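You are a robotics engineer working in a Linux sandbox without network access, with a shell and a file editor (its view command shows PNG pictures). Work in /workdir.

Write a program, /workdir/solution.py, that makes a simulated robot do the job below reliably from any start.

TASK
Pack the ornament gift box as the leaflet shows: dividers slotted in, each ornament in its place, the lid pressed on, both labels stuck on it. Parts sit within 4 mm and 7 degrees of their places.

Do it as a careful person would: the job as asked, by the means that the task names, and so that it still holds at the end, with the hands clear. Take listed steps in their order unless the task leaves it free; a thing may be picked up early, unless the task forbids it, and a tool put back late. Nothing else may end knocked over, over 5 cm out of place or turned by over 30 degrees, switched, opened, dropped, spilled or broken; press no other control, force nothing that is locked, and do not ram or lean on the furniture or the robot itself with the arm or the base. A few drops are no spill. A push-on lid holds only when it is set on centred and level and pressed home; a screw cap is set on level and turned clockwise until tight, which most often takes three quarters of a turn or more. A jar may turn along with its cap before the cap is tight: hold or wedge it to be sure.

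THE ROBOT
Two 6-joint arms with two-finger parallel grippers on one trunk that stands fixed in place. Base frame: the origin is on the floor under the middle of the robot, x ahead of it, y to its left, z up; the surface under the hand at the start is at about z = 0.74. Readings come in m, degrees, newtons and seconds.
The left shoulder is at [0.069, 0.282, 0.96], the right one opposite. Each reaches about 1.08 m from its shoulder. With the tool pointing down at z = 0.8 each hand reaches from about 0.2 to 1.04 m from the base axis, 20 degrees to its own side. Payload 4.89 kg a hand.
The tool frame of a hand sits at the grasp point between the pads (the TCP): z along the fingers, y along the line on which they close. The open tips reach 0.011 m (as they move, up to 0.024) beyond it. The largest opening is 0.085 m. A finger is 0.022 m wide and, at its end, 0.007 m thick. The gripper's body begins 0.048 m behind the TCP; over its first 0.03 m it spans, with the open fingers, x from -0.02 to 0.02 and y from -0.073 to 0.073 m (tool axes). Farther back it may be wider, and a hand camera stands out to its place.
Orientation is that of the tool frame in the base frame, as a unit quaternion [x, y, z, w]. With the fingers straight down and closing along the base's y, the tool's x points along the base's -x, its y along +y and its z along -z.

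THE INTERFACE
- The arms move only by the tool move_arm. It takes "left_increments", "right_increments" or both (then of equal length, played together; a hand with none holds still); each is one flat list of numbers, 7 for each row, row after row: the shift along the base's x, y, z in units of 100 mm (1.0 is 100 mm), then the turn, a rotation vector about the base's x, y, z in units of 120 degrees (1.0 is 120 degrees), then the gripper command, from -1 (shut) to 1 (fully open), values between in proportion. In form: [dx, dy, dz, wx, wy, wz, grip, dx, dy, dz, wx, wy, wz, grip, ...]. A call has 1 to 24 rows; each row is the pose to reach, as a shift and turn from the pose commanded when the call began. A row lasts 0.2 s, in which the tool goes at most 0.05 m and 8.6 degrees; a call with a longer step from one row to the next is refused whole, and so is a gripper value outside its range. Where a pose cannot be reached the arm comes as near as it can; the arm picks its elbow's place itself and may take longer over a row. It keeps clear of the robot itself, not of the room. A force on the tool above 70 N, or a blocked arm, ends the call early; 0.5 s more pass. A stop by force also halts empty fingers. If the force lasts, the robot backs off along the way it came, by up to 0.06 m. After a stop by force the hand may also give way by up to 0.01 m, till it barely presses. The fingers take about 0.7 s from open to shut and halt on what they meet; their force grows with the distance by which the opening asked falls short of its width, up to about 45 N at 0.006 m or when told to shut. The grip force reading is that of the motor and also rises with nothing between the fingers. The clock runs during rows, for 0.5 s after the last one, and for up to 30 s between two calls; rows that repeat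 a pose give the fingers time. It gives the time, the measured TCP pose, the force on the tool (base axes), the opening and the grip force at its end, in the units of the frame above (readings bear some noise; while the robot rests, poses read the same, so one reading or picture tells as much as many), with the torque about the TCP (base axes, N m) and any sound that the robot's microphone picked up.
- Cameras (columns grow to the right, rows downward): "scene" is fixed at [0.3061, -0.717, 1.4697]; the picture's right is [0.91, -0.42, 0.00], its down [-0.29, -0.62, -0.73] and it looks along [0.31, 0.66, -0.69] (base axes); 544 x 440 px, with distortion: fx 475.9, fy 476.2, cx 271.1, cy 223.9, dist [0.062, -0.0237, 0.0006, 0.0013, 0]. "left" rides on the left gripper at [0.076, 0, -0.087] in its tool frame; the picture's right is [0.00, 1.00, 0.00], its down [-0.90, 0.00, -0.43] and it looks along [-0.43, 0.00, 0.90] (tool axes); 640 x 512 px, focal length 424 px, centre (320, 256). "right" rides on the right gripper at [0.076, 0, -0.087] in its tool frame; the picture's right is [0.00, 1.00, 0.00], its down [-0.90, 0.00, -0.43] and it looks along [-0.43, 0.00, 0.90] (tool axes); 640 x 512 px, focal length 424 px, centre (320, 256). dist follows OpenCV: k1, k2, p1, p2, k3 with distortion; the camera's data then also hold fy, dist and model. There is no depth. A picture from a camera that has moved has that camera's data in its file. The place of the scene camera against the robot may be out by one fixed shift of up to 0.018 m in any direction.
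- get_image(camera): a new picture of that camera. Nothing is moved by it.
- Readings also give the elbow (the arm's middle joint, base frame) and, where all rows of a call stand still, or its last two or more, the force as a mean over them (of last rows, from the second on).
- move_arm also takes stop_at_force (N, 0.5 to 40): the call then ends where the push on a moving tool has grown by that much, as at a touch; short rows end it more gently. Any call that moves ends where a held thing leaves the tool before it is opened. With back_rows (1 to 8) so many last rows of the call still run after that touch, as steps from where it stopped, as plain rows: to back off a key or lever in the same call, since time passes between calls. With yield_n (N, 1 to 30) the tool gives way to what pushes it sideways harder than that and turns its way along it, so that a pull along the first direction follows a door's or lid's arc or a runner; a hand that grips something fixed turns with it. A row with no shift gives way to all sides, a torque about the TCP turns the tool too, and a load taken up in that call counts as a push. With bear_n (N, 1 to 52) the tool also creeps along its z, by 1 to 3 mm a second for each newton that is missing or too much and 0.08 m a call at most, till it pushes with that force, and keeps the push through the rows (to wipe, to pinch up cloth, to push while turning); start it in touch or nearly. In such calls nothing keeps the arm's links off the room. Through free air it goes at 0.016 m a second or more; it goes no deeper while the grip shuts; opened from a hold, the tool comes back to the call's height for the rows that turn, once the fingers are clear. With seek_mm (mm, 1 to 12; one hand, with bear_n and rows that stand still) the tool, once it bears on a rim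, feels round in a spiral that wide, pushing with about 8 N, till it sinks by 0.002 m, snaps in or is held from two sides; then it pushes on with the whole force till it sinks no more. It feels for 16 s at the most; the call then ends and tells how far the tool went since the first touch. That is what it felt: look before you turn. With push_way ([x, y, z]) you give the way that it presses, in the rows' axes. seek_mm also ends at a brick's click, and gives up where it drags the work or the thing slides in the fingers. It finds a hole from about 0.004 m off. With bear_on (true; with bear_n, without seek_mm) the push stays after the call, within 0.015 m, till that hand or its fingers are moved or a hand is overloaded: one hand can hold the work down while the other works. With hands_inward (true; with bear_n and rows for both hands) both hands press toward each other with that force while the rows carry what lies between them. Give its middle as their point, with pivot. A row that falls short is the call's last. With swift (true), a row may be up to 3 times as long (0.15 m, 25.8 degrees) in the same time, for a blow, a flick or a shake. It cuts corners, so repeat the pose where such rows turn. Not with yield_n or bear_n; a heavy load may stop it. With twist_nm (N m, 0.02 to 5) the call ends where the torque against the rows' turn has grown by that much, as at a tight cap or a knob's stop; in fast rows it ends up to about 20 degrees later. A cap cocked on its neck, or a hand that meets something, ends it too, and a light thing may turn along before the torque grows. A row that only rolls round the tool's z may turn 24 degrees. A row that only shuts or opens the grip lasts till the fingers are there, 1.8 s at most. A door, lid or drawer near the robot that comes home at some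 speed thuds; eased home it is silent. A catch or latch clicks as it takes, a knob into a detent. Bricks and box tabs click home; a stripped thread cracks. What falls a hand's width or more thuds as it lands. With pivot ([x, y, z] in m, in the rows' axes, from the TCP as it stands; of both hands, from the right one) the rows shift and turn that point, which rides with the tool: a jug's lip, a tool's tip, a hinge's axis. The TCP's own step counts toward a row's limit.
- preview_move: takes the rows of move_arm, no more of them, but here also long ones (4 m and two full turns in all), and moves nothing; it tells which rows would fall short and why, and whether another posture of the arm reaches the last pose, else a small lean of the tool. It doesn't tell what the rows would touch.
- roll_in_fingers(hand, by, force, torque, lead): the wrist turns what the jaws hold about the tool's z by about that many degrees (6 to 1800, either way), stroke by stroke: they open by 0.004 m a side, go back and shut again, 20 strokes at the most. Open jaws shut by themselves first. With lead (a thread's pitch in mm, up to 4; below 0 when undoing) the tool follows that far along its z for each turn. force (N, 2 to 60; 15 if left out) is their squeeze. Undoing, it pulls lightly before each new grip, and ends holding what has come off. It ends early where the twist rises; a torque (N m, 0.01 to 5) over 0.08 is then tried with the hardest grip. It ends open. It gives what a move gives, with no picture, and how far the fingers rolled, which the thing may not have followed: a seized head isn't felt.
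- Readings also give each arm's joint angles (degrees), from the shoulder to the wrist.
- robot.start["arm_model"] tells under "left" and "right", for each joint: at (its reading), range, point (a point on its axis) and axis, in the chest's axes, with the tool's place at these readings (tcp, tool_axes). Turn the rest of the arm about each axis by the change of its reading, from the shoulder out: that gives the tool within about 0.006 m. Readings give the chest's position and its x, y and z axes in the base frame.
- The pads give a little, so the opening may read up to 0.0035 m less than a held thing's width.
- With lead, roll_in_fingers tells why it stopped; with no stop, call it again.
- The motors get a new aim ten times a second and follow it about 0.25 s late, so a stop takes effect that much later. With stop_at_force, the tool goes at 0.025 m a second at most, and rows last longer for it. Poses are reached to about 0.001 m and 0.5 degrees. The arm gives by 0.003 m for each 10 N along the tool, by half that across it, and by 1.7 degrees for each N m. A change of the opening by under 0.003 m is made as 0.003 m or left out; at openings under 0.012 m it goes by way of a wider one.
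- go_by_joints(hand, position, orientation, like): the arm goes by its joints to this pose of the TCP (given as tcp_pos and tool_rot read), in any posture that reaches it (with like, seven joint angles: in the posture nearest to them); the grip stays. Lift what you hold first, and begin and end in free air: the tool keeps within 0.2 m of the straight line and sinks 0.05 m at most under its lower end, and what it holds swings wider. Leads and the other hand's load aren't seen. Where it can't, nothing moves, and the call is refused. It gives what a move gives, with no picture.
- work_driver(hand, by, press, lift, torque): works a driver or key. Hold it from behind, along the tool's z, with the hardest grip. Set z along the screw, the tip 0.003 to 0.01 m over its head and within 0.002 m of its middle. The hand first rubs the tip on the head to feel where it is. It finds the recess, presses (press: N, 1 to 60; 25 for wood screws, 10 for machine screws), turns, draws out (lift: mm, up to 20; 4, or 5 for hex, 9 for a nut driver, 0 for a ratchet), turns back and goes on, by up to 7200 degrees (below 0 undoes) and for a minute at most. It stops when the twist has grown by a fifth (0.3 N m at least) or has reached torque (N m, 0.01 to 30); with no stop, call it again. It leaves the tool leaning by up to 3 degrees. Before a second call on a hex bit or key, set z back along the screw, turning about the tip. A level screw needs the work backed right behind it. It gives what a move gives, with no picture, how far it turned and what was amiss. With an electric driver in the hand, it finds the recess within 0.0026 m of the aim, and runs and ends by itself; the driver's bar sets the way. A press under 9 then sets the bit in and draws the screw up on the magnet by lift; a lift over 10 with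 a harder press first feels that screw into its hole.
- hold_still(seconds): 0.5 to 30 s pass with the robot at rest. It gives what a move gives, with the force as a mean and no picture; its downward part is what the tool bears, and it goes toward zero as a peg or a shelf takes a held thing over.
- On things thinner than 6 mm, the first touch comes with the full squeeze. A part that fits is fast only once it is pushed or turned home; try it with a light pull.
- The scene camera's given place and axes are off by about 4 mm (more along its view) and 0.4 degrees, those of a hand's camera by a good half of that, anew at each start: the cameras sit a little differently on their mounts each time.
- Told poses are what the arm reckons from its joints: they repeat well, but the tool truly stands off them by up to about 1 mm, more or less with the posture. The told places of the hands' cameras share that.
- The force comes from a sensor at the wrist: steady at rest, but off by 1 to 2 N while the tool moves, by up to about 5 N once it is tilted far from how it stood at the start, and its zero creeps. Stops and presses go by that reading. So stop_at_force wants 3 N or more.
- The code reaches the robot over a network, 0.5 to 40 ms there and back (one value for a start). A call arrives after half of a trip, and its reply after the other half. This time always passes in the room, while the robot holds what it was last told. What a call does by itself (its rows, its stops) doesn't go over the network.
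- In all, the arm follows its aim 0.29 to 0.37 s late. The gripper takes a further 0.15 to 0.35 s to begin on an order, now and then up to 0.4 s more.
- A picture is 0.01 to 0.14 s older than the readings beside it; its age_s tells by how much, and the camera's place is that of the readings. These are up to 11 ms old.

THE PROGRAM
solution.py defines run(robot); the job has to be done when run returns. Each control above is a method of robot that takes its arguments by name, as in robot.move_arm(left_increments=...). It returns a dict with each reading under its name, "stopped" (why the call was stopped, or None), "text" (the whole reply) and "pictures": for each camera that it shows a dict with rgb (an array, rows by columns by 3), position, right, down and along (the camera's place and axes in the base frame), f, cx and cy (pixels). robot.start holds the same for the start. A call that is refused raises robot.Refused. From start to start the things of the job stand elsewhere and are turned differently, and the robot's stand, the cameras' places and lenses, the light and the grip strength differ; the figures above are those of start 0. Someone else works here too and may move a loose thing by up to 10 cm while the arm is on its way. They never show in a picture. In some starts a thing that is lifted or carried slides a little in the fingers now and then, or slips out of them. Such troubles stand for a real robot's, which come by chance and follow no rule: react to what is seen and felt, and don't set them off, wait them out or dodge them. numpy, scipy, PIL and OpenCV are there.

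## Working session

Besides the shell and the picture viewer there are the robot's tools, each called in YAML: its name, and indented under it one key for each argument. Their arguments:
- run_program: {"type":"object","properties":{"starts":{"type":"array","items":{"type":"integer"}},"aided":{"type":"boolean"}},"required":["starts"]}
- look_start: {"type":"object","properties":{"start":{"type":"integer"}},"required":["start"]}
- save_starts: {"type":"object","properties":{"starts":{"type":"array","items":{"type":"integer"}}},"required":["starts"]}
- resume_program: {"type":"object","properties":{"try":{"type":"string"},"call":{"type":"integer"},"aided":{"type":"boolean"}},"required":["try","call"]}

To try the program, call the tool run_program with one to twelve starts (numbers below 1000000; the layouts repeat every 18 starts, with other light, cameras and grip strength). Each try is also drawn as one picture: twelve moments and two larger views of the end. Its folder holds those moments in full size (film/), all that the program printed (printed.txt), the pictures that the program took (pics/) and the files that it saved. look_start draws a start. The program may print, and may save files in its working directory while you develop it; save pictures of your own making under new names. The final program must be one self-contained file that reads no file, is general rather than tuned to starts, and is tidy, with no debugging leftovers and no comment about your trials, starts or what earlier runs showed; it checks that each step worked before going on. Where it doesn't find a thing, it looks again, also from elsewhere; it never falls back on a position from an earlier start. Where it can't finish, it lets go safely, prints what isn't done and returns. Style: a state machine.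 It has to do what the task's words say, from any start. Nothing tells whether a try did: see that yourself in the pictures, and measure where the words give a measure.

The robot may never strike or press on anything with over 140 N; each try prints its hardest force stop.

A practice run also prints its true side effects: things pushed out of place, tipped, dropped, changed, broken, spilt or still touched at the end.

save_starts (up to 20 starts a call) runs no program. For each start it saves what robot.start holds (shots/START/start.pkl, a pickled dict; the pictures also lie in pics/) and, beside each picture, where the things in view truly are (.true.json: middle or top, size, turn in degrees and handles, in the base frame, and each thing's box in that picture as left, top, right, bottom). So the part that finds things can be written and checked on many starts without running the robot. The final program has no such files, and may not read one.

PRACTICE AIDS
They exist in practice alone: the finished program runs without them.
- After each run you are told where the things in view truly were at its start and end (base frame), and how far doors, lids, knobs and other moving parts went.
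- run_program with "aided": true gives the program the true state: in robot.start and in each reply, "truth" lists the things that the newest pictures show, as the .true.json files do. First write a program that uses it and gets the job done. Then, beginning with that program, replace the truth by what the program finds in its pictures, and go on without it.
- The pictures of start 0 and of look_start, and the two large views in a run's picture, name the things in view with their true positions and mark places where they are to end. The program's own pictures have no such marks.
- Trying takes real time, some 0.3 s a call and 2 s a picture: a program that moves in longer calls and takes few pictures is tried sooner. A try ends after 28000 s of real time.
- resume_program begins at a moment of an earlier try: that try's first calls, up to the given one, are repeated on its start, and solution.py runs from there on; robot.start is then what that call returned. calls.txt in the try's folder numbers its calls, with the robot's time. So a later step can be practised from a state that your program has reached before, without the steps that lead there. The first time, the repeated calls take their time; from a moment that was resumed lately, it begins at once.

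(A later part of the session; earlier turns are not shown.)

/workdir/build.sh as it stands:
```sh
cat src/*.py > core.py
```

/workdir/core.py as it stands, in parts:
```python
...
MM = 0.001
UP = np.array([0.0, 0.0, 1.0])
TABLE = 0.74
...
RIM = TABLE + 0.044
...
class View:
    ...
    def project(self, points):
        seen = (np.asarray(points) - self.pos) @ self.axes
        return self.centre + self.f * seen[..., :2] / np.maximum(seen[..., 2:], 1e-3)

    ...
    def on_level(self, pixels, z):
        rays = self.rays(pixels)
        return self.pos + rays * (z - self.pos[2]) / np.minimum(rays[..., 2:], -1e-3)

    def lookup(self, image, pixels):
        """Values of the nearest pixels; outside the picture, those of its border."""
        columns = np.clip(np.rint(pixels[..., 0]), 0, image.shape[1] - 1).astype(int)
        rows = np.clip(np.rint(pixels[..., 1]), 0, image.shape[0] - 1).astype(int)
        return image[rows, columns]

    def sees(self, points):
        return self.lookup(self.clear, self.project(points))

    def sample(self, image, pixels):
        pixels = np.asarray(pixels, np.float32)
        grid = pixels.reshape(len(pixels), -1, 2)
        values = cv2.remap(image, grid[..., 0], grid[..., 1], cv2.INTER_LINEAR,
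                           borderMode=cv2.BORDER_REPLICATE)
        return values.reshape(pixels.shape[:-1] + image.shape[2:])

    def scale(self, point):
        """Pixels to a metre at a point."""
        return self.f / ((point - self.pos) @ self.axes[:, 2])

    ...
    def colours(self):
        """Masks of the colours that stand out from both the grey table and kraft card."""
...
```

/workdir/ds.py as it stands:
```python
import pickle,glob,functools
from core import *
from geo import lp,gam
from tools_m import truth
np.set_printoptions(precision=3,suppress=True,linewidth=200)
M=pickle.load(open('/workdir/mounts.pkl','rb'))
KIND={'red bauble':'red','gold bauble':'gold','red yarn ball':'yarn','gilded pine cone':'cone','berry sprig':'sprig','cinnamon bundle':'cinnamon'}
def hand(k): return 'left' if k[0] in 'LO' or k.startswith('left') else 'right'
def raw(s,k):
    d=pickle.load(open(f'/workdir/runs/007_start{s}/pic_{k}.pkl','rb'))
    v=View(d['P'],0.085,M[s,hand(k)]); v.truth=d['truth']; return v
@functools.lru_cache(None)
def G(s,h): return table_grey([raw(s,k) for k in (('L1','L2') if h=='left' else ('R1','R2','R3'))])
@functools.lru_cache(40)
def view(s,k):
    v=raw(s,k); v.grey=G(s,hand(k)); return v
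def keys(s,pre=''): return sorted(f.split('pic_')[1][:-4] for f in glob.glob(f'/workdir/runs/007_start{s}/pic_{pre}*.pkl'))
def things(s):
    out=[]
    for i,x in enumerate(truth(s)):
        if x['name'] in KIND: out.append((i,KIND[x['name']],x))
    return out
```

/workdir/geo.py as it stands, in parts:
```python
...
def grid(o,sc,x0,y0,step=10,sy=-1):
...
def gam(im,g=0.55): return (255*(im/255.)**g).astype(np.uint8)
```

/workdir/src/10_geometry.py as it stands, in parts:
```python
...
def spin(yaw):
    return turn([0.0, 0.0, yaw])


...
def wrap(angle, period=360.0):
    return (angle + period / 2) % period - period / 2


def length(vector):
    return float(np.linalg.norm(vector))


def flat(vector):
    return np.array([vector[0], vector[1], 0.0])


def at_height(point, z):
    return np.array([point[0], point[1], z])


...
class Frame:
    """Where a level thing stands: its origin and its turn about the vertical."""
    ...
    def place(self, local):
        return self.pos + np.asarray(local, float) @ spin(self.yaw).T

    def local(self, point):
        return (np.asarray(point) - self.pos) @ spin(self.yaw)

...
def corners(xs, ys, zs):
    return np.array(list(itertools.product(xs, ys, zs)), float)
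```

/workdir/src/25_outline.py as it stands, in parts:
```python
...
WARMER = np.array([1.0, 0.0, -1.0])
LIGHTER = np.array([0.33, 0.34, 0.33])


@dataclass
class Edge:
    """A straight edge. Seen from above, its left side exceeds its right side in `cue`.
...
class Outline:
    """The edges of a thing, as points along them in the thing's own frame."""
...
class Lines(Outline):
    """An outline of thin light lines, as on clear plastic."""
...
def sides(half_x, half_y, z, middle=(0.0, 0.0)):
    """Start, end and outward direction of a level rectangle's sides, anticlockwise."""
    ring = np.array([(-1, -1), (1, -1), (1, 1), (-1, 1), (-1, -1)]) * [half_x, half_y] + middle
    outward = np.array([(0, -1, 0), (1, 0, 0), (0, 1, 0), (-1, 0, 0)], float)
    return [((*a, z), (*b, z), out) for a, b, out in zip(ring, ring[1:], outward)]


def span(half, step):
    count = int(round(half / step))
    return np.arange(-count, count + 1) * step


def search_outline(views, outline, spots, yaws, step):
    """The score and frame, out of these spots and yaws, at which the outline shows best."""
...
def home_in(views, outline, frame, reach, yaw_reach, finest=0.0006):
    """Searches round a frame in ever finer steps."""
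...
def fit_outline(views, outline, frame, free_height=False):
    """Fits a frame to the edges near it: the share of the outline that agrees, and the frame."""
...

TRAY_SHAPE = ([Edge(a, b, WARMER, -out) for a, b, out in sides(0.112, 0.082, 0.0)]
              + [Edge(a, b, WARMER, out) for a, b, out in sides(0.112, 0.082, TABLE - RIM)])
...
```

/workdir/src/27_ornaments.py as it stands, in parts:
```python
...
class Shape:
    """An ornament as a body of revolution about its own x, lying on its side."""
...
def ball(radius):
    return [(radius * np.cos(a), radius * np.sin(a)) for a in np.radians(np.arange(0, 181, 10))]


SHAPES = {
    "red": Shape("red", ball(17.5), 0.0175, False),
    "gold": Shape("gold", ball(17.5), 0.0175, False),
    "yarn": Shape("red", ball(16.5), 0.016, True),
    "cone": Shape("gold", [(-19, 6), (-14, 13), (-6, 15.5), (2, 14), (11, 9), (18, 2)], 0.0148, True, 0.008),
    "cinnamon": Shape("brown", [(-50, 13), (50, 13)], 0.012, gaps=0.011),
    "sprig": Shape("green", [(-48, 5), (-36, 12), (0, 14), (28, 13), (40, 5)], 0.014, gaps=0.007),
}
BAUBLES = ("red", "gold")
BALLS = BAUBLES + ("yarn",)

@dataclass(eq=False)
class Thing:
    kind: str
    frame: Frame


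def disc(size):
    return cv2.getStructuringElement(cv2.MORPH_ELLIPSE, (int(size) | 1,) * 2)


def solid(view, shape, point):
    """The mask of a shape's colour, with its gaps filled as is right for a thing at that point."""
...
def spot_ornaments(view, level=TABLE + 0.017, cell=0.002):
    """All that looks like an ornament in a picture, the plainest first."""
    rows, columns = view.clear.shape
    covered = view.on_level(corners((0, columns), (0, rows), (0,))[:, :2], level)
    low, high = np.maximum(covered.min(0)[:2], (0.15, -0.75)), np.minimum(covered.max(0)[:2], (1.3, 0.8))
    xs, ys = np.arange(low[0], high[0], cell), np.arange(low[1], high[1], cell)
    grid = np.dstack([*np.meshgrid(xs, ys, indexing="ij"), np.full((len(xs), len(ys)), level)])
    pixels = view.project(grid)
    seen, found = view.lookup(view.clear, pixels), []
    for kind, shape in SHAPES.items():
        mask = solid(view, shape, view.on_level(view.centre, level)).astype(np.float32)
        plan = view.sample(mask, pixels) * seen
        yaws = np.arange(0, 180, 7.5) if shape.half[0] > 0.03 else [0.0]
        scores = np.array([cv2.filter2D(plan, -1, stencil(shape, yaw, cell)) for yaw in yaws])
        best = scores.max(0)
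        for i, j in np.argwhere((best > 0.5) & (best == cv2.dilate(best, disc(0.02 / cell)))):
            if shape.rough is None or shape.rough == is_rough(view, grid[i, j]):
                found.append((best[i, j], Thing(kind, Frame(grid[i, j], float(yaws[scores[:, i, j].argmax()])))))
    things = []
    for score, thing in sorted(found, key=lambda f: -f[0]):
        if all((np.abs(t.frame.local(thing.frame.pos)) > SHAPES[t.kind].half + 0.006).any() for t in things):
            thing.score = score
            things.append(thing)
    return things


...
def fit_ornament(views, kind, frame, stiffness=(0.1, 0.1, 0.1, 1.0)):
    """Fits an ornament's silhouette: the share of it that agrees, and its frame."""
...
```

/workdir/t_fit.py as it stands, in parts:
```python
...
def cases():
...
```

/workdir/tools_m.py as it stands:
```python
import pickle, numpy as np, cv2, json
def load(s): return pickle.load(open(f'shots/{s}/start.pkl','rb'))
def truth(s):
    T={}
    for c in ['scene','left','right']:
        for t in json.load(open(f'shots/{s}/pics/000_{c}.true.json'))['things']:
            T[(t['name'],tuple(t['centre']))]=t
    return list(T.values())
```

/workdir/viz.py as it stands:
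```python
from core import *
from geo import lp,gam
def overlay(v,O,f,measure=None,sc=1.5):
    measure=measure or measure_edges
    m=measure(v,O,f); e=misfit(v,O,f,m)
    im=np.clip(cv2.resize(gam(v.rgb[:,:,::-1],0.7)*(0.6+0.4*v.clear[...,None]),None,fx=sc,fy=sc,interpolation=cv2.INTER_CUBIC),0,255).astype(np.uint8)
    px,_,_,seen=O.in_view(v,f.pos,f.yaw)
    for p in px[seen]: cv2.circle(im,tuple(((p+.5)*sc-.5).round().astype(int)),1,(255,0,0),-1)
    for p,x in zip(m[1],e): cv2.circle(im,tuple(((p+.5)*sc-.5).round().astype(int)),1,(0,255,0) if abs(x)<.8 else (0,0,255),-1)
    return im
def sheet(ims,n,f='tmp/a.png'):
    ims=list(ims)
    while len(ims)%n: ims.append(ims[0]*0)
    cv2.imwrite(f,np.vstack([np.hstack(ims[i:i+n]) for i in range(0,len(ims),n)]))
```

View /workdir/tmp/a.png

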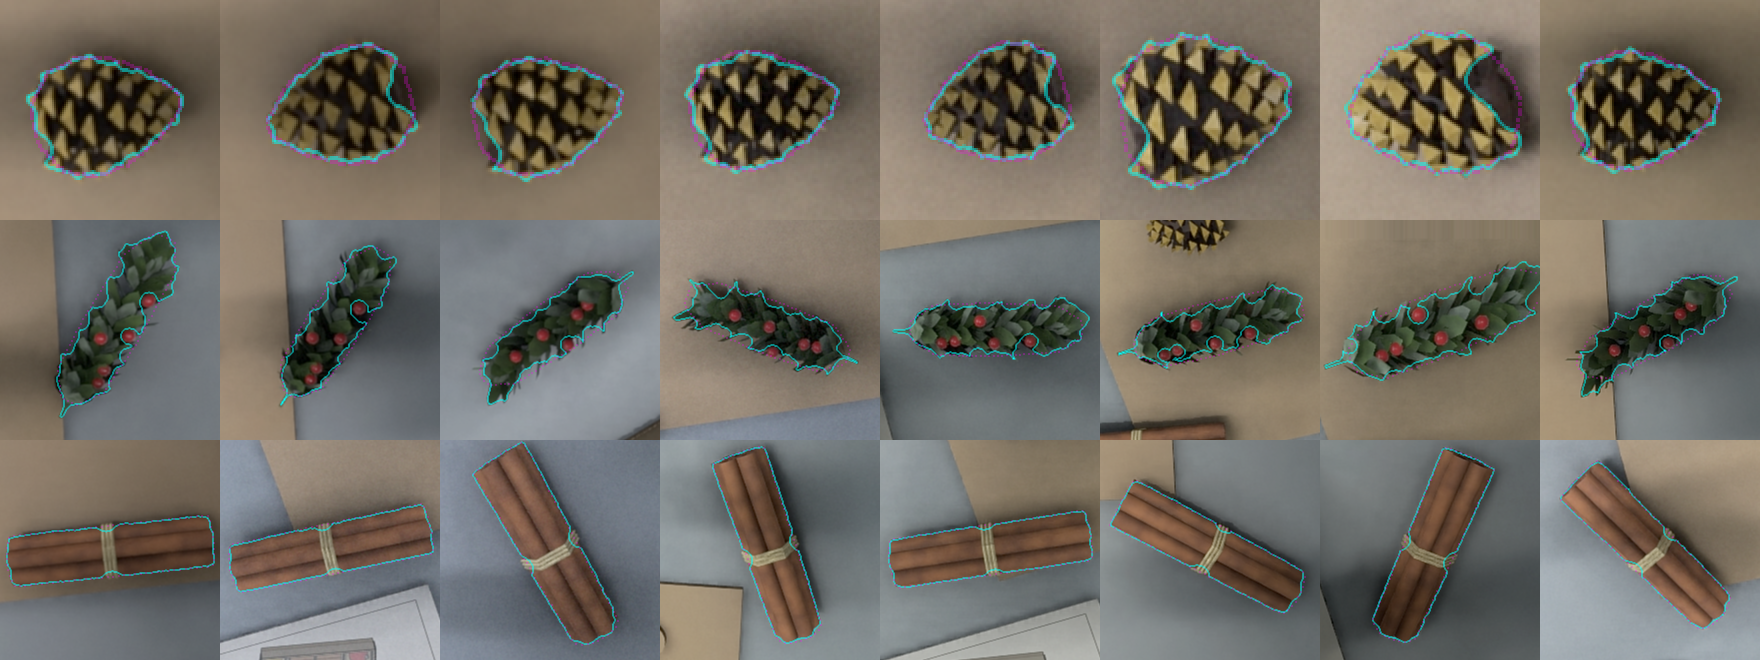

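```bash
cd /workdir && cat > t_berry.py <<'E'
from t_fit import *
rows=[]
for s,k,v,kk,F,x in cases():
    if kk!='sprig': continue
    n,lab,st,cen=cv2.connectedComponentsWithStats(v.colours['red'].astype(np.uint8))
    sc=v.scale(F.pos)*MM
    p=F.local(v.on_level(cen[1:],F.pos[2]+.011))*1000; ok=(np.abs(p[:,0])<45)&(np.abs(p[:,1])<20)
    o=np.argsort(p[ok,0]); print(s,k,x['tilt'],x['centre'][2],(F.local(v.pos)*1000).round(),' '.join('(%.1f %.1f a%.0f)'%(*a[:2],b/sc**2) for a,b in zip(p[ok][o],st[1:,4][ok][o])))
E
python t_berry.py
```

```text
0 O10 4 0.757 [-10. -96. 206.] (-19.3 3.4 a35) (-1.4 4.3 a31) (5.1 -6.9 a28) (18.2 3.6 a20) (24.6 4.1 a22)
0 O12 4 0.757 [-66. -38. 204.] (-19.8 4.1 a39) (-2.1 4.5 a34) (4.7 -7.1 a36) (17.5 3.7 a22) (24.2 4.1 a27)
0 O14 0 0.754 [ 50.  59. 204.] (-19.3 2.9 a31) (-1.5 3.4 a31) (5.0 -8.2 a26) (20.6 1.6 a54)
1 O12 0 0.758 [-32.  72. 206.] (-20.2 4.3 a34) (-2.3 5.1 a29) (4.3 -6.3 a27) (19.9 4.0 a60)
2 O12 0 0.754 [ -5. -76. 208.] (-19.8 2.9 a33) (-2.1 3.1 a28) (4.4 -8.5 a31) (20.6 2.5 a54)
2 O14 0 0.758 [-23. -72. 208.] (-19.3 3.3 a30) (-1.5 3.8 a30) (5.0 -7.6 a28) (17.7 2.9 a24) (24.4 3.3 a23)
2 O15 0 0.758 [ 33.  -9. 206.] (-19.7 3.8 a32) (-1.8 4.4 a30) (4.8 -7.7 a32) (17.7 2.6 a26) (24.0 3.0 a21)
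3 O12 4 0.757 [ 41.  68. 206.] (-18.7 3.4 a33) (-0.6 4.5 a28) (6.0 -6.8 a30) (21.2 3.1 a53)
3 O14 5 0.758 [ 25. -75. 206.] (-19.6 2.0 a28) (-2.5 3.3 a24) (4.4 -8.3 a31) (16.9 2.9 a24) (23.2 3.2 a21)
4 O12 4 0.757 [-56. -51. 206.] (-19.3 2.2 a37) (-1.6 3.2 a32) (5.1 -8.7 a32) (18.2 2.7 a27) (24.9 3.2 a26)
6 O12 0 0.754 [ 84. -15. 207.] (-19.2 3.8 a27) (-1.6 4.4 a25) (5.3 -7.0 a34) (17.9 3.0 a23) (23.9 3.3 a17)
6 O14 0 0.758 [-19. -72. 207.] (-18.5 3.6 a30) (-0.6 4.1 a29) (5.9 -7.2 a30) (21.9 3.8 a56)
7 O12 0 0.754 [-55. -54. 202.] (-19.6 4.6 a37) (-1.6 5.1 a32) (4.8 -6.7 a34) (17.8 4.1 a24) (24.3 4.5 a25)
7 O14 0 0.758 [-73.  27. 202.] (-19.2 3.6 a35) (-1.2 4.3 a31) (5.4 -7.2 a31) (21.4 3.3 a51)
8 O12 0 0.758 [-10. -79. 208.] (-18.2 4.0 a31) (-0.1 4.4 a30) (6.4 -6.8 a32) (22.2 4.4 a52)
8 O14 0 0.754 [ 20. -78. 208.] (-18.5 3.8 a29) (-1.0 4.3 a28) (5.7 -7.0 a33) (18.6 3.8 a25) (24.6 4.0 a23)
```

```bash
cd /workdir && python - <<'E'
from ds import *
from viz import sheet
from geo import grid
ims=[]
for s,k in ((0,'D1'),(3,'D1'),(4,'D0')):
    v=view(s,k); x=[x for x in truth(s) if 'long' in x['name']][0]; F=Frame(at_height(x['centre'],.76),x['yaw'])
    print(F.local(v.pos))
    im=cv2.resize(gam(v.rgb[::-1,::-1,::-1],.8),None,fx=1,fy=1)
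    ims.append(im)
    g=np.stack(np.meshgrid(np.arange(-128,128,.4),np.arange(140,-64.8,-.4)),-1)*MM; g=np.dstack([g,g[...,0]*0])
    ims.append(grid(gam(v.sample(v.rgb,v.project(F.place(g)))[...,::-1].clip(0,255),.8),2.5,-128,140,20)[:512,:640])
sheet(ims[0::2]+ims[1::2],3)
E
```

```text
[0.119 0.034 0.272]
[0.118 0.034 0.267]
[-0.    -0.102  0.25 ]
```

View /workdir/tmp/a.png

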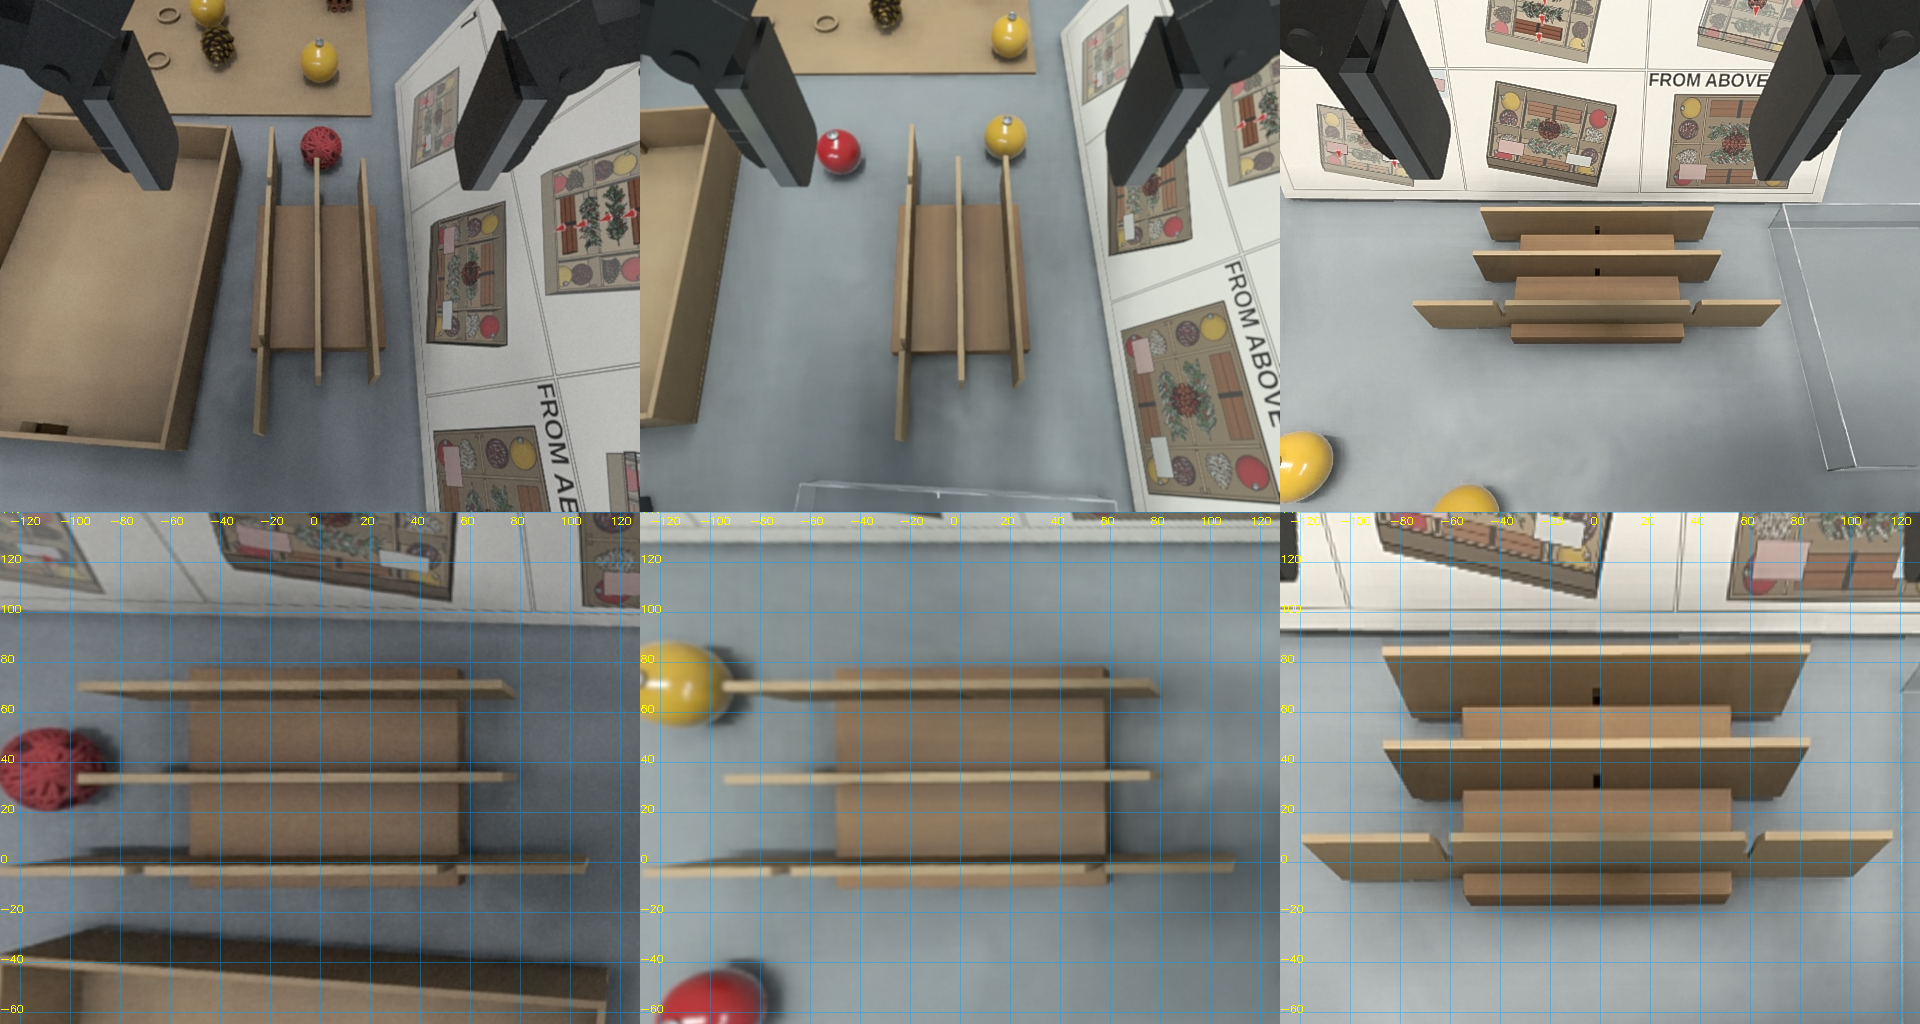

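```bash
cd /workdir && python - <<'E'
p='src/25_outline.py'; s=open(p).read()
s=s[:s.index('TRAY_SHAPE')].rstrip()+'\n'
s=s.replace("LIGHTER = np.array([0.33, 0.34, 0.33])\n","LIGHTER = np.array([0.33, 0.34, 0.33])\nREDDER = np.array([1.0, 0.0, 0.0])\n")
open(p,'w').write(s)
p='src/27_ornaments.py'; s=open(p).read()
s=s.replace('''gaps=0.007),
}''','''gaps=0.007),
    "bow": Shape("red", ball(22.5), 0.04, True, 0.006),
}
BERRIES = MM * np.array([(-19.3, 3.4, 11), (-1.5, 4.2, 11), (5.1, -7.3, 11), (17.8, 3.2, 11), (24.3, 3.5, 11)])''')
s=s.replace("[(-19, 6), (-14, 13), (-6, 15.5), (2, 14), (11, 9), (18, 2)]","[(-19.5, 6), (-14.5, 13), (-6.5, 15.5), (1.5, 14), (10.5, 9), (17.5, 2)]")
s+='''

def match_berries(views, frame):
    """The share of a sprig's berries that show where they should, and the frame in which they do."""
    maps = [cv2.GaussianBlur(v.colours["red"].astype(np.float32), (0, 0), 0.0015 * v.scale(frame.pos)) for v in views]
    best = (0.0, frame)
    for reach, step, yaws in ((0.012, 0.0015, np.r_[span(12, 3), 180 + span(12, 3)]), (0.002, 0.0005, span(3, 0.5))):
        heights = span(reach / 3, step) if len(views) > 1 else (0.0,)
        spots = best[1].pos + corners(span(reach, step), span(reach, step), heights)
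        for yaw in best[1].yaw + yaws:
            berries = spots[:, None] + BERRIES @ spin(yaw).T
            score = np.mean([v.sample(m, v.project(berries)).mean(1) for v, m in zip(views, maps)], 0)
            if score.max() > best[0]:
                best = (float(score.max()), Frame(spots[score.argmax()], float(yaw)))
    return best
'''
open(p,'w').write(s)
E
cat > src/26_fixtures.py <<'E'


# ------------------------------------------------------------------ seeing the larger things

DIVIDER_TOP = TABLE + 0.042                 # as it stands in the rack
DIVIDER_HEIGHT = 0.036
LID_TOP = TABLE + 0.030                     # as it lies on the table
DISPENSER_TOP = TABLE + 0.040
LEAFLET_RISE = np.array([0.164, 0.0, 0.266])
RACK = [(0.108, -0.034), (0.078, 0.0), (0.078, 0.034)]   # half length and place of each divider


def divider_edges(half, y=0.0):
    edges = [Edge(a, b, REDDER) for a, b, _ in sides(half, 0.0015, 0.0, (0.0, y))]
    for side in (1, -1):
        face = [(side * x, y - side * 0.0015, z) for x, z in (
            (-half, 0), (-half, -DIVIDER_HEIGHT), (-0.06, -DIVIDER_HEIGHT),
            (0.06, -DIVIDER_HEIGHT), (half, -DIVIDER_HEIGHT), (half, 0))]
        edges += [Edge(face[k], face[k + 1], WARMER, (0, -side, 0)) for k in (0, 1, 3, 4)]
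    return edges


def rack_outline(slots):
    """The rack with these dividers in it, as it stands out from the table."""
    edges = [Edge(a, b, WARMER) for a, b, _ in sides(0.053, 0.044, -0.032)]
    for half, y in slots:
        edges += divider_edges(half, y)[4:]
        for first, last in ((-half, -0.06), (0.06, half)):
            edges += [Edge((first, y - 0.0015, 0), (last, y - 0.0015, 0), WARMER, (0, 1, 0)),
                      Edge((last, y + 0.0015, 0), (first, y + 0.0015, 0), WARMER, (0, -1, 0))]
    return Outline(edges, 0.011)


TRAY_SHAPE = ([Edge(a, b, WARMER, -out) for a, b, out in sides(0.112, 0.082, 0.0)]
              + [Edge(a, b, WARMER, out) for a, b, out in sides(0.112, 0.082, TABLE - RIM)])
TRAY_ROUGH = Outline(TRAY_SHAPE, 0.016)
TRAY_FINE = Outline(TRAY_SHAPE[:4]
                    + [Edge(a, b, LIGHTER, out) for a, b, out in sides(0.112, 0.082, 0.0)]
                    + [Edge(a, b, -LIGHTER, -out) for a, b, out in sides(0.109, 0.079, 0.0)])
LID = Lines([Edge(a, b, LIGHTER) for a, b, _ in sides(0.1133, 0.0833, 0.0)])
DISPENSER = Outline([Edge(a, b, np.array([0.0, 1.0, -1.0])) for a, b, _ in sides(0.0255, 0.0595, 0.0)], 0.004)
LEAFLET = Outline([Edge((0, 0.21, 0), (0, -0.21, 0), LIGHTER),
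                   Edge((0, -0.21, 0), LEAFLET_RISE * 0.7 + (0, -0.21, 0), LIGHTER),
                   Edge(LEAFLET_RISE * 0.7 + (0, 0.21, 0), (0, 0.21, 0), LIGHTER)], 0.015)
NEAR_EDGE = Outline([Edge((0, 0.4, 0), (0, -0.4, 0), WARMER)], 0.02)
RIGHT_EDGE = Outline([Edge((0.3, 0, 0), (0.7, 0, 0), WARMER)], 0.01)


def scan(views, outline, spots, yaws, step):
    """Searches coarsely for an outline, and then finely: its score and frame."""
    _, frame = search_outline(views, outline, spots, yaws, step)
    return home_in(views, outline, frame, 1.5 * step, yaws[1] - yaws[0] if len(yaws) > 1 else 0.0, 0.001)


def on_kraft(views, spots):
    """Those of the spots at which some view shows kraft card."""
    masks = [cv2.blur(view.colours["kraft"].astype(np.float32), (15, 15)) > 0.3 for view in views]
    return spots[np.any([v.lookup(m & v.clear, v.project(spots)) for v, m in zip(views, masks)], 0)]


def find_tray(views):
    spots = on_kraft(views, corners(np.arange(0.3, 0.9, 0.01), np.arange(-0.3, 0.3, 0.01), (RIM,)))
    return scan(views, TRAY_ROUGH, spots, np.arange(0, 180, 5), 0.01) if len(spots) else (0.0, None)


def find_rack(views, slots, tray):
    spots = on_kraft(views, corners(np.arange(0.45, 1.1, 0.006), np.arange(-0.3, 0.3, 0.006), (TABLE + 0.015,)))
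    spots = spots[(np.abs(tray.local(spots))[:, :2] > (0.14, 0.11)).any(1)] + (DIVIDER_TOP - TABLE - 0.015) * UP
    return scan(views, rack_outline(slots), spots, np.arange(-180, 0, 5), 0.006) if len(spots) else (0.0, None)


def find_leaflet(views):
    spots = corners(np.arange(0.65, 1.15, 0.008), np.arange(-0.25, 0.25, 0.008), (TABLE,))
    return scan(views, LEAFLET, spots, span(6, 3), 0.008)


def find_walls(views):
    """The x of the back wall and the y of the left wall, from the table's two free edges."""
    _, near = search_outline(views, NEAR_EDGE, corners(np.arange(0.1, 0.5, 0.003), (0,), (TABLE,)), [0], 0.003)
    _, right = search_outline(views, RIGHT_EDGE, corners((near.pos[0] - 0.25,), np.arange(-0.75, -0.45, 0.003), (TABLE,)), [0], 0.003)
    return near.pos[0] + 0.81, right.pos[1] + 1.26


def find_dispenser(views):
    """The dispenser's score and frame; the labels stand out over its -x side."""
    patches = []
    for view in views:
        mask = cv2.morphologyEx((view.colours["lime"] & view.clear).astype(np.uint8), cv2.MORPH_OPEN, disc(5))
        _, labels, stats, _ = cv2.connectedComponentsWithStats(mask)
        for k in np.flatnonzero(stats[1:, cv2.CC_STAT_AREA] > 300) + 1:
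            patches.append(view.on_level(np.argwhere(labels == k)[:, ::-1], DISPENSER_TOP))
    best = (0.0, None)
    for points in patches:
        (x, y), (width, depth), yaw = cv2.minAreaRect((points[:, :2] / MM).astype(np.float32))
        frame = Frame(np.array([x * MM, y * MM, DISPENSER_TOP]), yaw + 90 * (width > depth))
        score, frame = home_in(views, DISPENSER, frame, 0.01, 6.0)
        if score > best[0]:
            best = (score, Frame(frame.pos, wrap(frame.yaw + 180 * (frame.local(points.mean(0))[0] < 0))))
    return best


def fit_lid(view, bow, z):
    """The lid under a bow, its top at that height: the share of its outline that agrees, and its frame."""
    spots = at_height(bow, z) + corners(span(0.004, 0.001), span(0.004, 0.001), (0.0,))
    _, frame = search_outline([view], LID, spots, span(90, 0.5), 0.001)
    return fit_outline([view], LID, home_in([view], LID, frame, 0.002, 1.0)[1])
E
sh build.sh; cat > t_fix.py <<'E'
from ds import *
import time
for s in range(9):
    V=[view(s,k) for k in ('R1','R2','R3','L1','L2')]; T=truth(s); t0=time.time(); o=str(s)
    def err(f,x,dy=0,per=180): 
        F=Frame(np.array(x['centre']),x['yaw']); F.pos=F.place([0,dy,0]); return '%s %.1f'%((F.local(f.pos)[:2]*1000).round(1),wrap(f.yaw-F.yaw,per))
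    sc,tr=find_tray(V); o+=' tray %.2f %s (%.1fs)'%(sc,err(tr,T[0]),time.time()-t0); t0=time.time()
    sc,f=find_rack(V,RACK,tr); L=[x for x in T if 'long' in x['name']][0]; o+=' rack %.2f %s (%.1fs)'%(sc,err(f,L,.034,360),time.time()-t0); t0=time.time()
    sc,f=find_leaflet(V); o+=' leaf %.2f %s %.1f (%.1fs)'%(sc,f.pos[:2],f.yaw,time.time()-t0)
    o+=' walls %.3f %.3f'%find_walls(V)
    sc,f=find_dispenser(V); o+=' disp %.2f %s %.1f'%(sc,f.pos[:2],f.yaw)
    print(o); o='   '
    for k in ('K0','K1'): sc,f=find_dispenser([view(s,k)]); g,f=fit_outline([view(s,k)],DISPENSER,f); o+=' %.2f %.2f %s %.1f'%(sc,g,f.pos[:2]*1000,f.yaw)
    for k in ('R1','R3','B0','B1'): o+=' | '+' '.join('%s %.2f'%(t.kind,t.score) for t in spot_ornaments(view(s,k)) if t.frame.pos[1]<-.2 or t.kind=='bow')
    print(o)
E
python t_fix.py
```

```text
0 tray 0.49 [-0.5 -0. ] -0.5 (3.5s) rack 0.28 [-1.4  0.5] -0.2 (10.3s) leaf 0.36 [ 0.899 -0.036] -0.7 (1.0s) walls 1.105 0.615 disp 0.33 [ 0.506 -0.185] 19.0
    0.54 0.84 [ 506.44  -185.034] 19.0 0.55 0.84 [ 506.17  -184.876] 18.9 | yarn 0.92 |  | bow 0.98 | bow 0.98
1 tray 0.50 [ 0.  -1.5] -0.1 (3.2s) rack 0.29 [-1.   0.4] 0.0 (9.2s) leaf 0.35 [ 0.953 -0.013] 1.0 (1.0s) walls 1.153 0.615 disp 0.35 [ 0.6   -0.265] -15.7
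    0.49 0.88 [ 601.015 -264.932] -15.8 0.53 0.76 [ 600.822 -264.719] -15.8 | bow 0.95 | bow 0.86 | bow 0.99 | bow 0.99
2 tray 0.46 [1.  0.6] 0.0 (3.4s) rack 0.37 [-0.  -1.6] -0.5 (10.3s) leaf 0.40 [0.793 0.024] -0.2 (0.9s) walls 1.276 0.666 disp 0.33 [ 0.508 -0.262] 12.5
    0.54 0.83 [ 509.158 -261.344] 12.6 0.54 0.84 [ 508.621 -261.3  ] 12.5 | bow 0.91 | yarn 0.82 | bow 0.98 | bow 0.99
3 tray 0.43 [-1.5 -0.4] -0.4 (3.7s) rack 0.40 [1. 1.] 0.3 (12.0s) leaf 0.38 [ 0.795 -0.027] -0.2 (0.9s) walls 1.276 0.615 disp 0.34 [ 0.514 -0.274] 26.5
    0.54 0.83 [ 513.791 -274.09 ] 26.7 0.54 0.70 [ 513.86  -274.122] 26.6 | red 0.97 | yarn 0.67 | bow 0.97 | bow 0.99
4 tray 0.48 [-0.8 -0.6] 0.4 (2.5s) rack 0.28 [-2.5  2. ] 0.0 (7.5s) leaf 0.29 [ 1.004 -0.03 ] -0.1 (0.9s) walls 1.207 0.618 disp 0.27 [ 0.737 -0.318] -30.1
    0.53 0.83 [ 736.944 -317.206] -29.9 0.50 0.84 [ 737.215 -316.892] -30.0 | bow 0.93 | yarn 0.84 | bow 0.98 | bow 0.99
5 tray 0.49 [ 0.5 -1. ] 0.6 (2.9s) rack 0.25 [-1.1  1.6] -0.3 (9.6s) leaf 0.25 [ 0.996 -0.028] -0.2 (1.0s) walls 1.204 0.618 disp 0.34 [ 0.752 -0.283] -20.4
    0.54 0.72 [ 751.982 -283.817] -20.3 0.53 0.67 [ 751.501 -283.59 ] -20.4 |  |  |  | 
6 tray 0.46 [1.  0.2] 0.0 (3.4s) rack 0.27 [-1.   2.5] 0.0 (9.9s) leaf 0.34 [ 0.948 -0.027] 0.2 (1.0s) walls 1.156 0.615 disp 0.34 [ 0.664 -0.258] 27.0
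    0.53 0.57 [ 663.796 -258.432] 27.0 0.52 0.56 [ 663.808 -257.924] 27.0 | bow 0.91 | red 0.82 | bow 0.96 | bow 0.98
7 tray 0.50 [-0.  0.] -0.4 (3.1s) rack 0.28 [-2.6  0.9] -0.3 (8.6s) leaf 0.35 [0.897 0.025] -0.5 (0.9s) walls 1.105 0.666 disp 0.32 [ 0.534 -0.227] -2.6
    0.48 0.80 [ 533.902 -226.489] -2.6 0.53 0.82 [ 533.613 -225.848] -2.8 | bow 0.94 |  | bow 0.99 gold 0.63 | bow 0.99
8 tray 0.46 [ 1.  -0.1] -0.4 (3.1s) rack 0.29 [-1.2  1.9] -0.2 (9.6s) leaf 0.34 [ 0.948 -0.026] 0.2 (1.0s) walls 1.156 0.615 disp 0.36 [ 0.565 -0.187] 39.1
    0.54 0.84 [ 565.099 -187.171] 39.2 0.55 0.83 [ 565.266 -186.732] 39.1 | bow 0.96 | yarn 0.85 | bow 1.00 | bow 1.00
```

```bash
cd /workdir
grep -h -o -E "(stopped|Stopped|left the)[^\"]{0,90}" -r runs/*/printed.txt | sort | uniq -c | sort -rn | head; grep -h -i "held\|slip" runs/0[12]*/printed.txt | cut -c1-220 | head -5; grep -h "cinn" runs/0{19,20,21,22,23}_start0/solution.py | cut -c1-260 | sort -u; cat runs/026_start0/solution.py | cut -c1-220; cat runs/03{2,3}_start0/solution.py | cut -c1-240
```

```text
      3 stopped in row 3 (left hand): the held thing left the tool; the commanded pose is now the measure
      2 stopped: {stopped}
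      2 stopped', 'text', 'time', 'left_tcp_pos', 'left_tool_rot', 'left_ft_force', 'left_wrist_torque', 
      2 stopped in row 9 (right hand): the force on the tool changed by as much as was asked; the command
      2 stopped in row 7 (left hand): the arm was blocked; the commanded pose is now the measured one
      2 stopped in row 5 (right hand): the force on the tool changed by as much as was asked; the command
      2 stopped in row 4 (right hand): the force on the tool changed by as much as was asked; the command
      1 stopped: stopped in row 5 (right hand): the held thing left the tool; the commanded pose is now t
      1 stopped: stopped in row 3 (left hand): the held thing left the tool; the commanded pose is now th
      1 stopped': None, 'text': 
stopped in row 5 (right hand): the held thing left the tool; the commanded pose is now the measured one
grip red yarn ball d [0. 0. 0.] dyaw 0.00 pos [ 0.7218 -0.0156  0.7792] F [-0.2 -0.6  0.8] w 0.0299 gf 1.7 stopped in row 2 (left hand): the held thing left the tool; the commanded pose is now the measured one 
core.Trouble: the left arm stopped: stopped in row 3 (left hand): the held thing left the tool; the commanded pose is now the measured one
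        carry(L,np.array(x['centre']),x['yaw'],P(0,40,12),F.yaw,0.028,0.003,0,(0,0,0),below,drop=drop,release=rel_,spy=lambda:show(robot,L,F,['cinn']))
        x=[x for x in get(T(robot,'left'),'cinn') if abs(F.local(x['centre'])[0])<0.06][0]
    probe('cinn',c,x['yaw'],0.744,(5,11,14,17,20),0.03)
    show(robot,L,F,['cinn','sprig','kraft'])
    show(robot,L,F,['cinn','sprig'])
    show(robot,L,F,['cinn'])
    x=get(t0,'cinn')[0]
    x=get(t0,'cinn')[0]; c=np.array(x['centre'])
import sys; sys.path.insert(0,'/workdir')
from dev import *
import dev
def run(robot):
    L,R=Arm(robot,'left'),Arm(robot,'right')
    R.asked=0.031; R.mount=np.array([-0.87,-0.754,-7.79,-0.045,-0.016,0.01])
    for k in range(10):
        R.go(R.pose.raised(-0.002),step=0.002) if k<2 else R.follow(R.pose.raised(-0.002),step=0.002)
        st(R,'k %d'%k); print('    ',R.reading['right_wrist_torque'])
        if R.force[2]>48: break
    print(R.reading['text']); print(R.reading.keys())
    p=R.actual
    R.follow(p.raised(0.001),step=0.003); st(R,'back')
    for k in range(4):
        R.follow(R.pose.raised(0.001),step=0.002); st(R,'up')
        if R.force[2]<-1.5: break
    R.grip(0.06); R.go(R.pose.raised(0.1)); save(R.look(),'a')
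    t=T(robot,'right'); print(get(t,'kraft'),get(t,'lid'))
import sys; sys.path.insert(0,'/workdir')
from dev import *
import dev
def run(robot):
    L,R=Arm(robot,'left'),Arm(robot,'right')
    R.asked=0.06; R.mount=np.array([-0.87,-0.754,-7.79,-0.045,-0.016,0.01]); L.asked=0.085; L.mount=np.array([1.8,0,2.4,.05,0,0])
    B=Frame(np.array([.5063,-.1850,.78]),19.1)
    R.go(aimed(B.pos,60,0.25),opening=0.026)
    lab=B.place([-0.024,0.032,0])
    p=tippose(B.place([-0.0328,0.032,0.0005]),B.yaw,45)
    R.go(back(p,0.03).at_height(0.9)); R.go(back(p,0.03)); st(R,'pre')
    L.go(L.pose.at_height(1.0),aimed(lab+0.01*UP,-90,0.27,heading(-90)*35))
    n=[0]
    def snap(m):
        st(R,m); save(L.look(),'l%d'%n[0]); save(R.look(),'r%d'%n[0]); n[0]+=1
    R.touch(p,5); snap('at')
    R.grip(0); snap('grip')
    R.go(p.raised(0.05),step=0.005); snap('up')
    F=Frame(np.array([.680,-.014,.7865]),-93.0)
    lab=F.place([-0.0683,-0.0522,0]); hinge=F.place([-0.0683-0.00833,-0.0522,0])
    L.go(L.pose.at_height(1.02),aimed(lab+0.01*UP,-130,0.3,heading(-130)*30).at_height(1.02),aimed(lab+0.01*UP,-130,0.3,heading(-130)*30))
    q=lambda h,lean: tippose(hinge+h*UP,F.yaw,lean)
    R.go(R.pose.at_height(0.89),q(0.06,0).at_height(0.89)); R.go(q(0.04,25)); snap('pre')
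    R.go(q(0.015,25),step=0.003); snap('bent')
    R.go(q(0.004,0),step=0.003); snap('upright')
    R.touch(q(-0.008,0),8,step=0.002); snap('press')
    z=R.actual
    R.go(q(0.002,0),step=0.003); R.grip(0.01); snap('open')
    R.go(R.pose.shifted(-0.004*heading(F.yaw)).raised(0.02),step=0.002); snap('lift')
import sys; sys.path.insert(0,'/workdir')
from dev import *
import dev
def run(robot):
    L,R=Arm(robot,'left'),Arm(robot,'right')
    R.asked=0.0; R.mount=np.array([-0.87,-0.754,-7.79,-0.045,-0.016,0.01]); L.asked=0.085; L.mount=np.array([1.8,0,2.4,.05,0,0])
    n=[0]
    def snap(m):
        st(R,m); save(L.look(),'l%d'%n[0]); save(R.look(),'r%d'%n[0]); n[0]+=1
    F=Frame(np.array([.680,-.014,.7865]),-93.0)
    L.go(L.pose.raised(0.05),opening=0)
    spot=F.place([-0.09,0.05,0])
    p=Pose(spot,-90,heading(-135)*35); p=back(p,0.024)
    r=preview(L,[L.pose.toward(p.raised(0.05),k/4) for k in range(1,5)]+[p]); print(r['text'])
    L.go(p.raised(0.05),p.raised(0.015)); L.touch(p.raised(-0.01),5,step=0.002); L.follow(L.pose.raised(-0.005),step=0.002); st(L,'hold')
    snap('start')
    R.follow(R.pose.raised(0.002)); snap('up')
    for o in (0.008,0.014,0.02,0.028,0.036,0.046):
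        R.grip(o); snap('o%s'%o)
    R.follow(R.pose.raised(0.02),step=0.003); snap('up')
    print(get(T(robot,'left'),'kraft'))
```

```bash
cd /workdir && grep -h -A8 "get(t0,'cinn')" runs/02[0-3]_start0/solution.py | cut -c1-200 | head -30; grep -h -i "grip\|open" runs/02[23]_start0/printed.txt | cut -c1-150 | head -12; grep -v "^ *$" runs/025_start0/solution.py | cut -c1-200 | tail -22; grep -h -i "reach\|short" runs/03*/printed.txt | cut -c1-420 | sort -u | head -5
```

```text
    x=get(t0,'cinn')[0]; c=np.array(x['centre'])
    probe('cinn',c,x['yaw'],0.744,(5,11,14,17,20),0.03)
    L.go(L.pose.at_height(0.9))
--
    x=get(t0,'cinn')[0]
    carry(L,np.array(x['centre']),x['yaw'],P(0,49.5,12),F.yaw,0.028,0.003,0,(0,0,0),0.005,release=0.002)
    show(robot,L,F,['cinn'])
    push(L,F,0,33,47.5,3)
    show(robot,L,F,['cinn'])
    x=get(t0,'sprig')[1]
    carry(L,np.array(x['centre']),x['yaw']-90,P(0,29.5,14),F.yaw,0.0265,0.0035,0,(0,0,0),0.0,drop=0.003,release=0.001)
    show(robot,L,F,['cinn','sprig'])
    push(L,F,0,44,34.9,17.5,opening=0.075)
open tip z 0.7705666666666666
import sys; sys.path.insert(0,'/workdir')
from dev import *
import dev
def run(robot):
    L,R=Arm(robot,'left'),Arm(robot,'right')
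    R.asked=0.031; R.mount=np.array([-0.87,-0.754,-7.79,-0.045,-0.016,0.01])
    LID=Lines([Edge(p,q,LIGHTER) for p,q,_ in sides(.1133,.0833,0)])
    v=R.look(); f=Frame(at_height(R.actual.pos,R.actual.pos[2]-0.025),-94)
    sc,f=home_in([v],LID,f,0.004,4); g,f=fit_outline([v],LID,f); print('lid',sc,g,f,R.actual); save(v,'a')
    H=Hold(R.actual,f.pos,f.yaw)
    F=Frame(np.array([.6778,-.0143,RIM]),-93.1)
    q=lambda z:H.pose(at_height(F.pos,z),F.yaw)
    R.go(R.pose.at_height(0.9),q(0.875),rest=2); v=R.look(); save(v,'b')
    t=T(robot,'right'); print(get(t,'kraft'),get(t,'lid')); rel(t,F)
    sc,F=home_in([v],TRAY_FINE,F,0.008,3); g,F=fit_outline([v],TRAY_FINE,F); print('tray',sc,g,F)
    R.go(q(RIM+0.036),rest=2); v=R.look(); save(v,'c')
    g,F2=fit_outline([v],TRAY_FINE,F); print('tray',g,F2)
    g,f=fit_outline([v],LID,Frame(at_height(F.pos,RIM+0.036),F.yaw)); print('lid',g,f)
    for z in (31,30,29,28,26,24,20,15,10,6,4,3,2,1,0):
        R.go(q(RIM+z*MM),step=0.002); st(R,'z %d'%z); print('    ',R.reading['right_wrist_torque'])
        if R.force[2]>8: break
    save(R.look(),'d'); t=T(robot,'scene'); print(get(t,'kraft'),get(t,'lid'))
    raise Trouble(f"the {self.name} arm fell short")
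core.Trouble: the left arm fell short
every row is in reach
```

```bash
cd /workdir && python - <<'E'
p='src/26_fixtures.py'; s=open(p).read()
a=s.index('def find_walls'); b=s.index('def find_dispenser')
s=s[:a]+'''def find_left_wall(views):
    """The y of the wall at the table's left end, from the table's free right end."""
    spots = corners((0.0,), np.arange(-0.75, -0.45, 0.003), (TABLE,))
    return search_outline(views, TABLE_END, spots, [0.0], 0.003)[1].pos[1] + 1.255


'''+s[b:]
s=s.replace('''NEAR_EDGE = Outline([Edge((0, 0.4, 0), (0, -0.4, 0), WARMER)], 0.02)
RIGHT_EDGE = Outline([Edge((0.3, 0, 0), (0.7, 0, 0), WARMER)], 0.01)''','''TABLE_END = Outline([Edge((0.42, 0, 0), (0.95, 0, 0), WARMER)], 0.01)''')
s=s.replace("np.arange(0.45, 1.1, 0.006), np.arange(-0.3, 0.3, 0.006)","np.arange(0.45, 1.1, 0.007), np.arange(-0.3, 0.3, 0.007)").replace("np.arange(-180, 0, 5), 0.006)","np.arange(-170, 0, 6), 0.007)")
open(p,'w').write(s)

p='src/27_ornaments.py'; s=open(p).read()
s=s.replace('''class Thing:
    kind: str
    frame: Frame
''','''class Thing:
    kind: str
    frame: Frame
    blur: float = 1.0      # the less, the better it was seen

    def extent(self):
        """Points round its outline."""
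        half = SHAPES[self.kind].half
        return self.frame.place(corners((-half[0], 0, half[0]), (-half[1], half[1]), (0.0,)))
''')
s=s.replace("            thing.score = score\n","            thing.blur = length(view.pos - thing.frame.pos) + (not view.sees(thing.extent()).all())\n")
s+='''

def find_cap(views, kind, centre):
    """The direction from a bauble's middle to its cap; None if no view shows the cap."""
    steps = np.arange(3000) + 0.5
    heights, angles = 1 - 2 * steps / len(steps), steps * np.pi * (3 - 5 ** 0.5)
    ways = np.column_stack([np.sqrt(1 - heights ** 2) * np.cos(angles), np.sqrt(1 - heights ** 2) * np.sin(angles), heights])
    best = (0.55, None)
    for view in views:
        toward = (view.pos - centre) / length(view.pos - centre)
        shown = ways[ways @ toward > 0.45]
        bare = ~view.colours[SHAPES[kind].colour] & view.colours["silver"]
        size = view.scale(centre)
        share = cv2.filter2D(bare.astype(np.float32), -1, (lambda d: d / d.sum())(disc(0.0085 * size).astype(np.float32)))
        around = view.project(centre + 0.015 * shown)
        score = view.sample(share, view.project(centre + 0.019 * shown)[:, None])[:, 0] * view.lookup(bare, around / 3 + view.project(centre + 0.019 * shown) * 2 / 3)
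        if score.max() > best[0]:
            way = shown[score > score.max() - 0.05].mean(0)
            best = (float(score.max()), way / length(way))
    return best[1]
'''
open(p,'w').write(s)
E
sh build.sh; cat > t_cap.py <<'E'
from ds import *
from viz import sheet
E=[];ims=[]
for s in range(9):
    for k in keys(s,'O'):
        v=view(s,k)
        for x in v.truth:
            kk=KIND.get(x['name'])
            if kk not in BAUBLES: continue
            F=Frame(np.array(x['centre'])-(x['tilt']<5)*.0025*UP,0)
            if not v.sees(Thing(kk,F).extent()).all() or length(flat(v.pos-F.pos))>.15: continue
            g,f=fit_ornament([v],kk,F,(.02,.02,100,100)); c=find_cap([v],kk,f.pos)
            t=None if c is None else np.degrees(np.arccos(c[2]))
            ob=np.degrees(np.arctan2(length(flat(v.pos-F.pos)),v.pos[2]-F.pos[2]))
            if x['tilt']<5 and t is not None: E.append((t,ob))
            if x['tilt']>=5 or t is None or t>7:
                print(s,k,kk,x['tilt'],t,round(ob)); im=gam(v.rgb[...,::-1],.7).copy()
                if c is not None: cv2.drawMarker(im,tuple(v.project(f.pos+.019*c).round().astype(int)),(0,255,0),0,6)
                ims.append(cv2.resize(cv2.getRectSubPix(im,(100,100),tuple(map(float,v.project(F.pos).round()))),(200,200)))
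E=np.array(E); print(len(E),np.percentile(E[:,0],[50,90,100]))
sheet(ims[:16],8)
E
python t_cap.py
```

```text
2 O5 red 131 None 20
2 O8 red 131 None 25
2 O9 red 131 None 9
59 [1.479 2.478 4.908]
```

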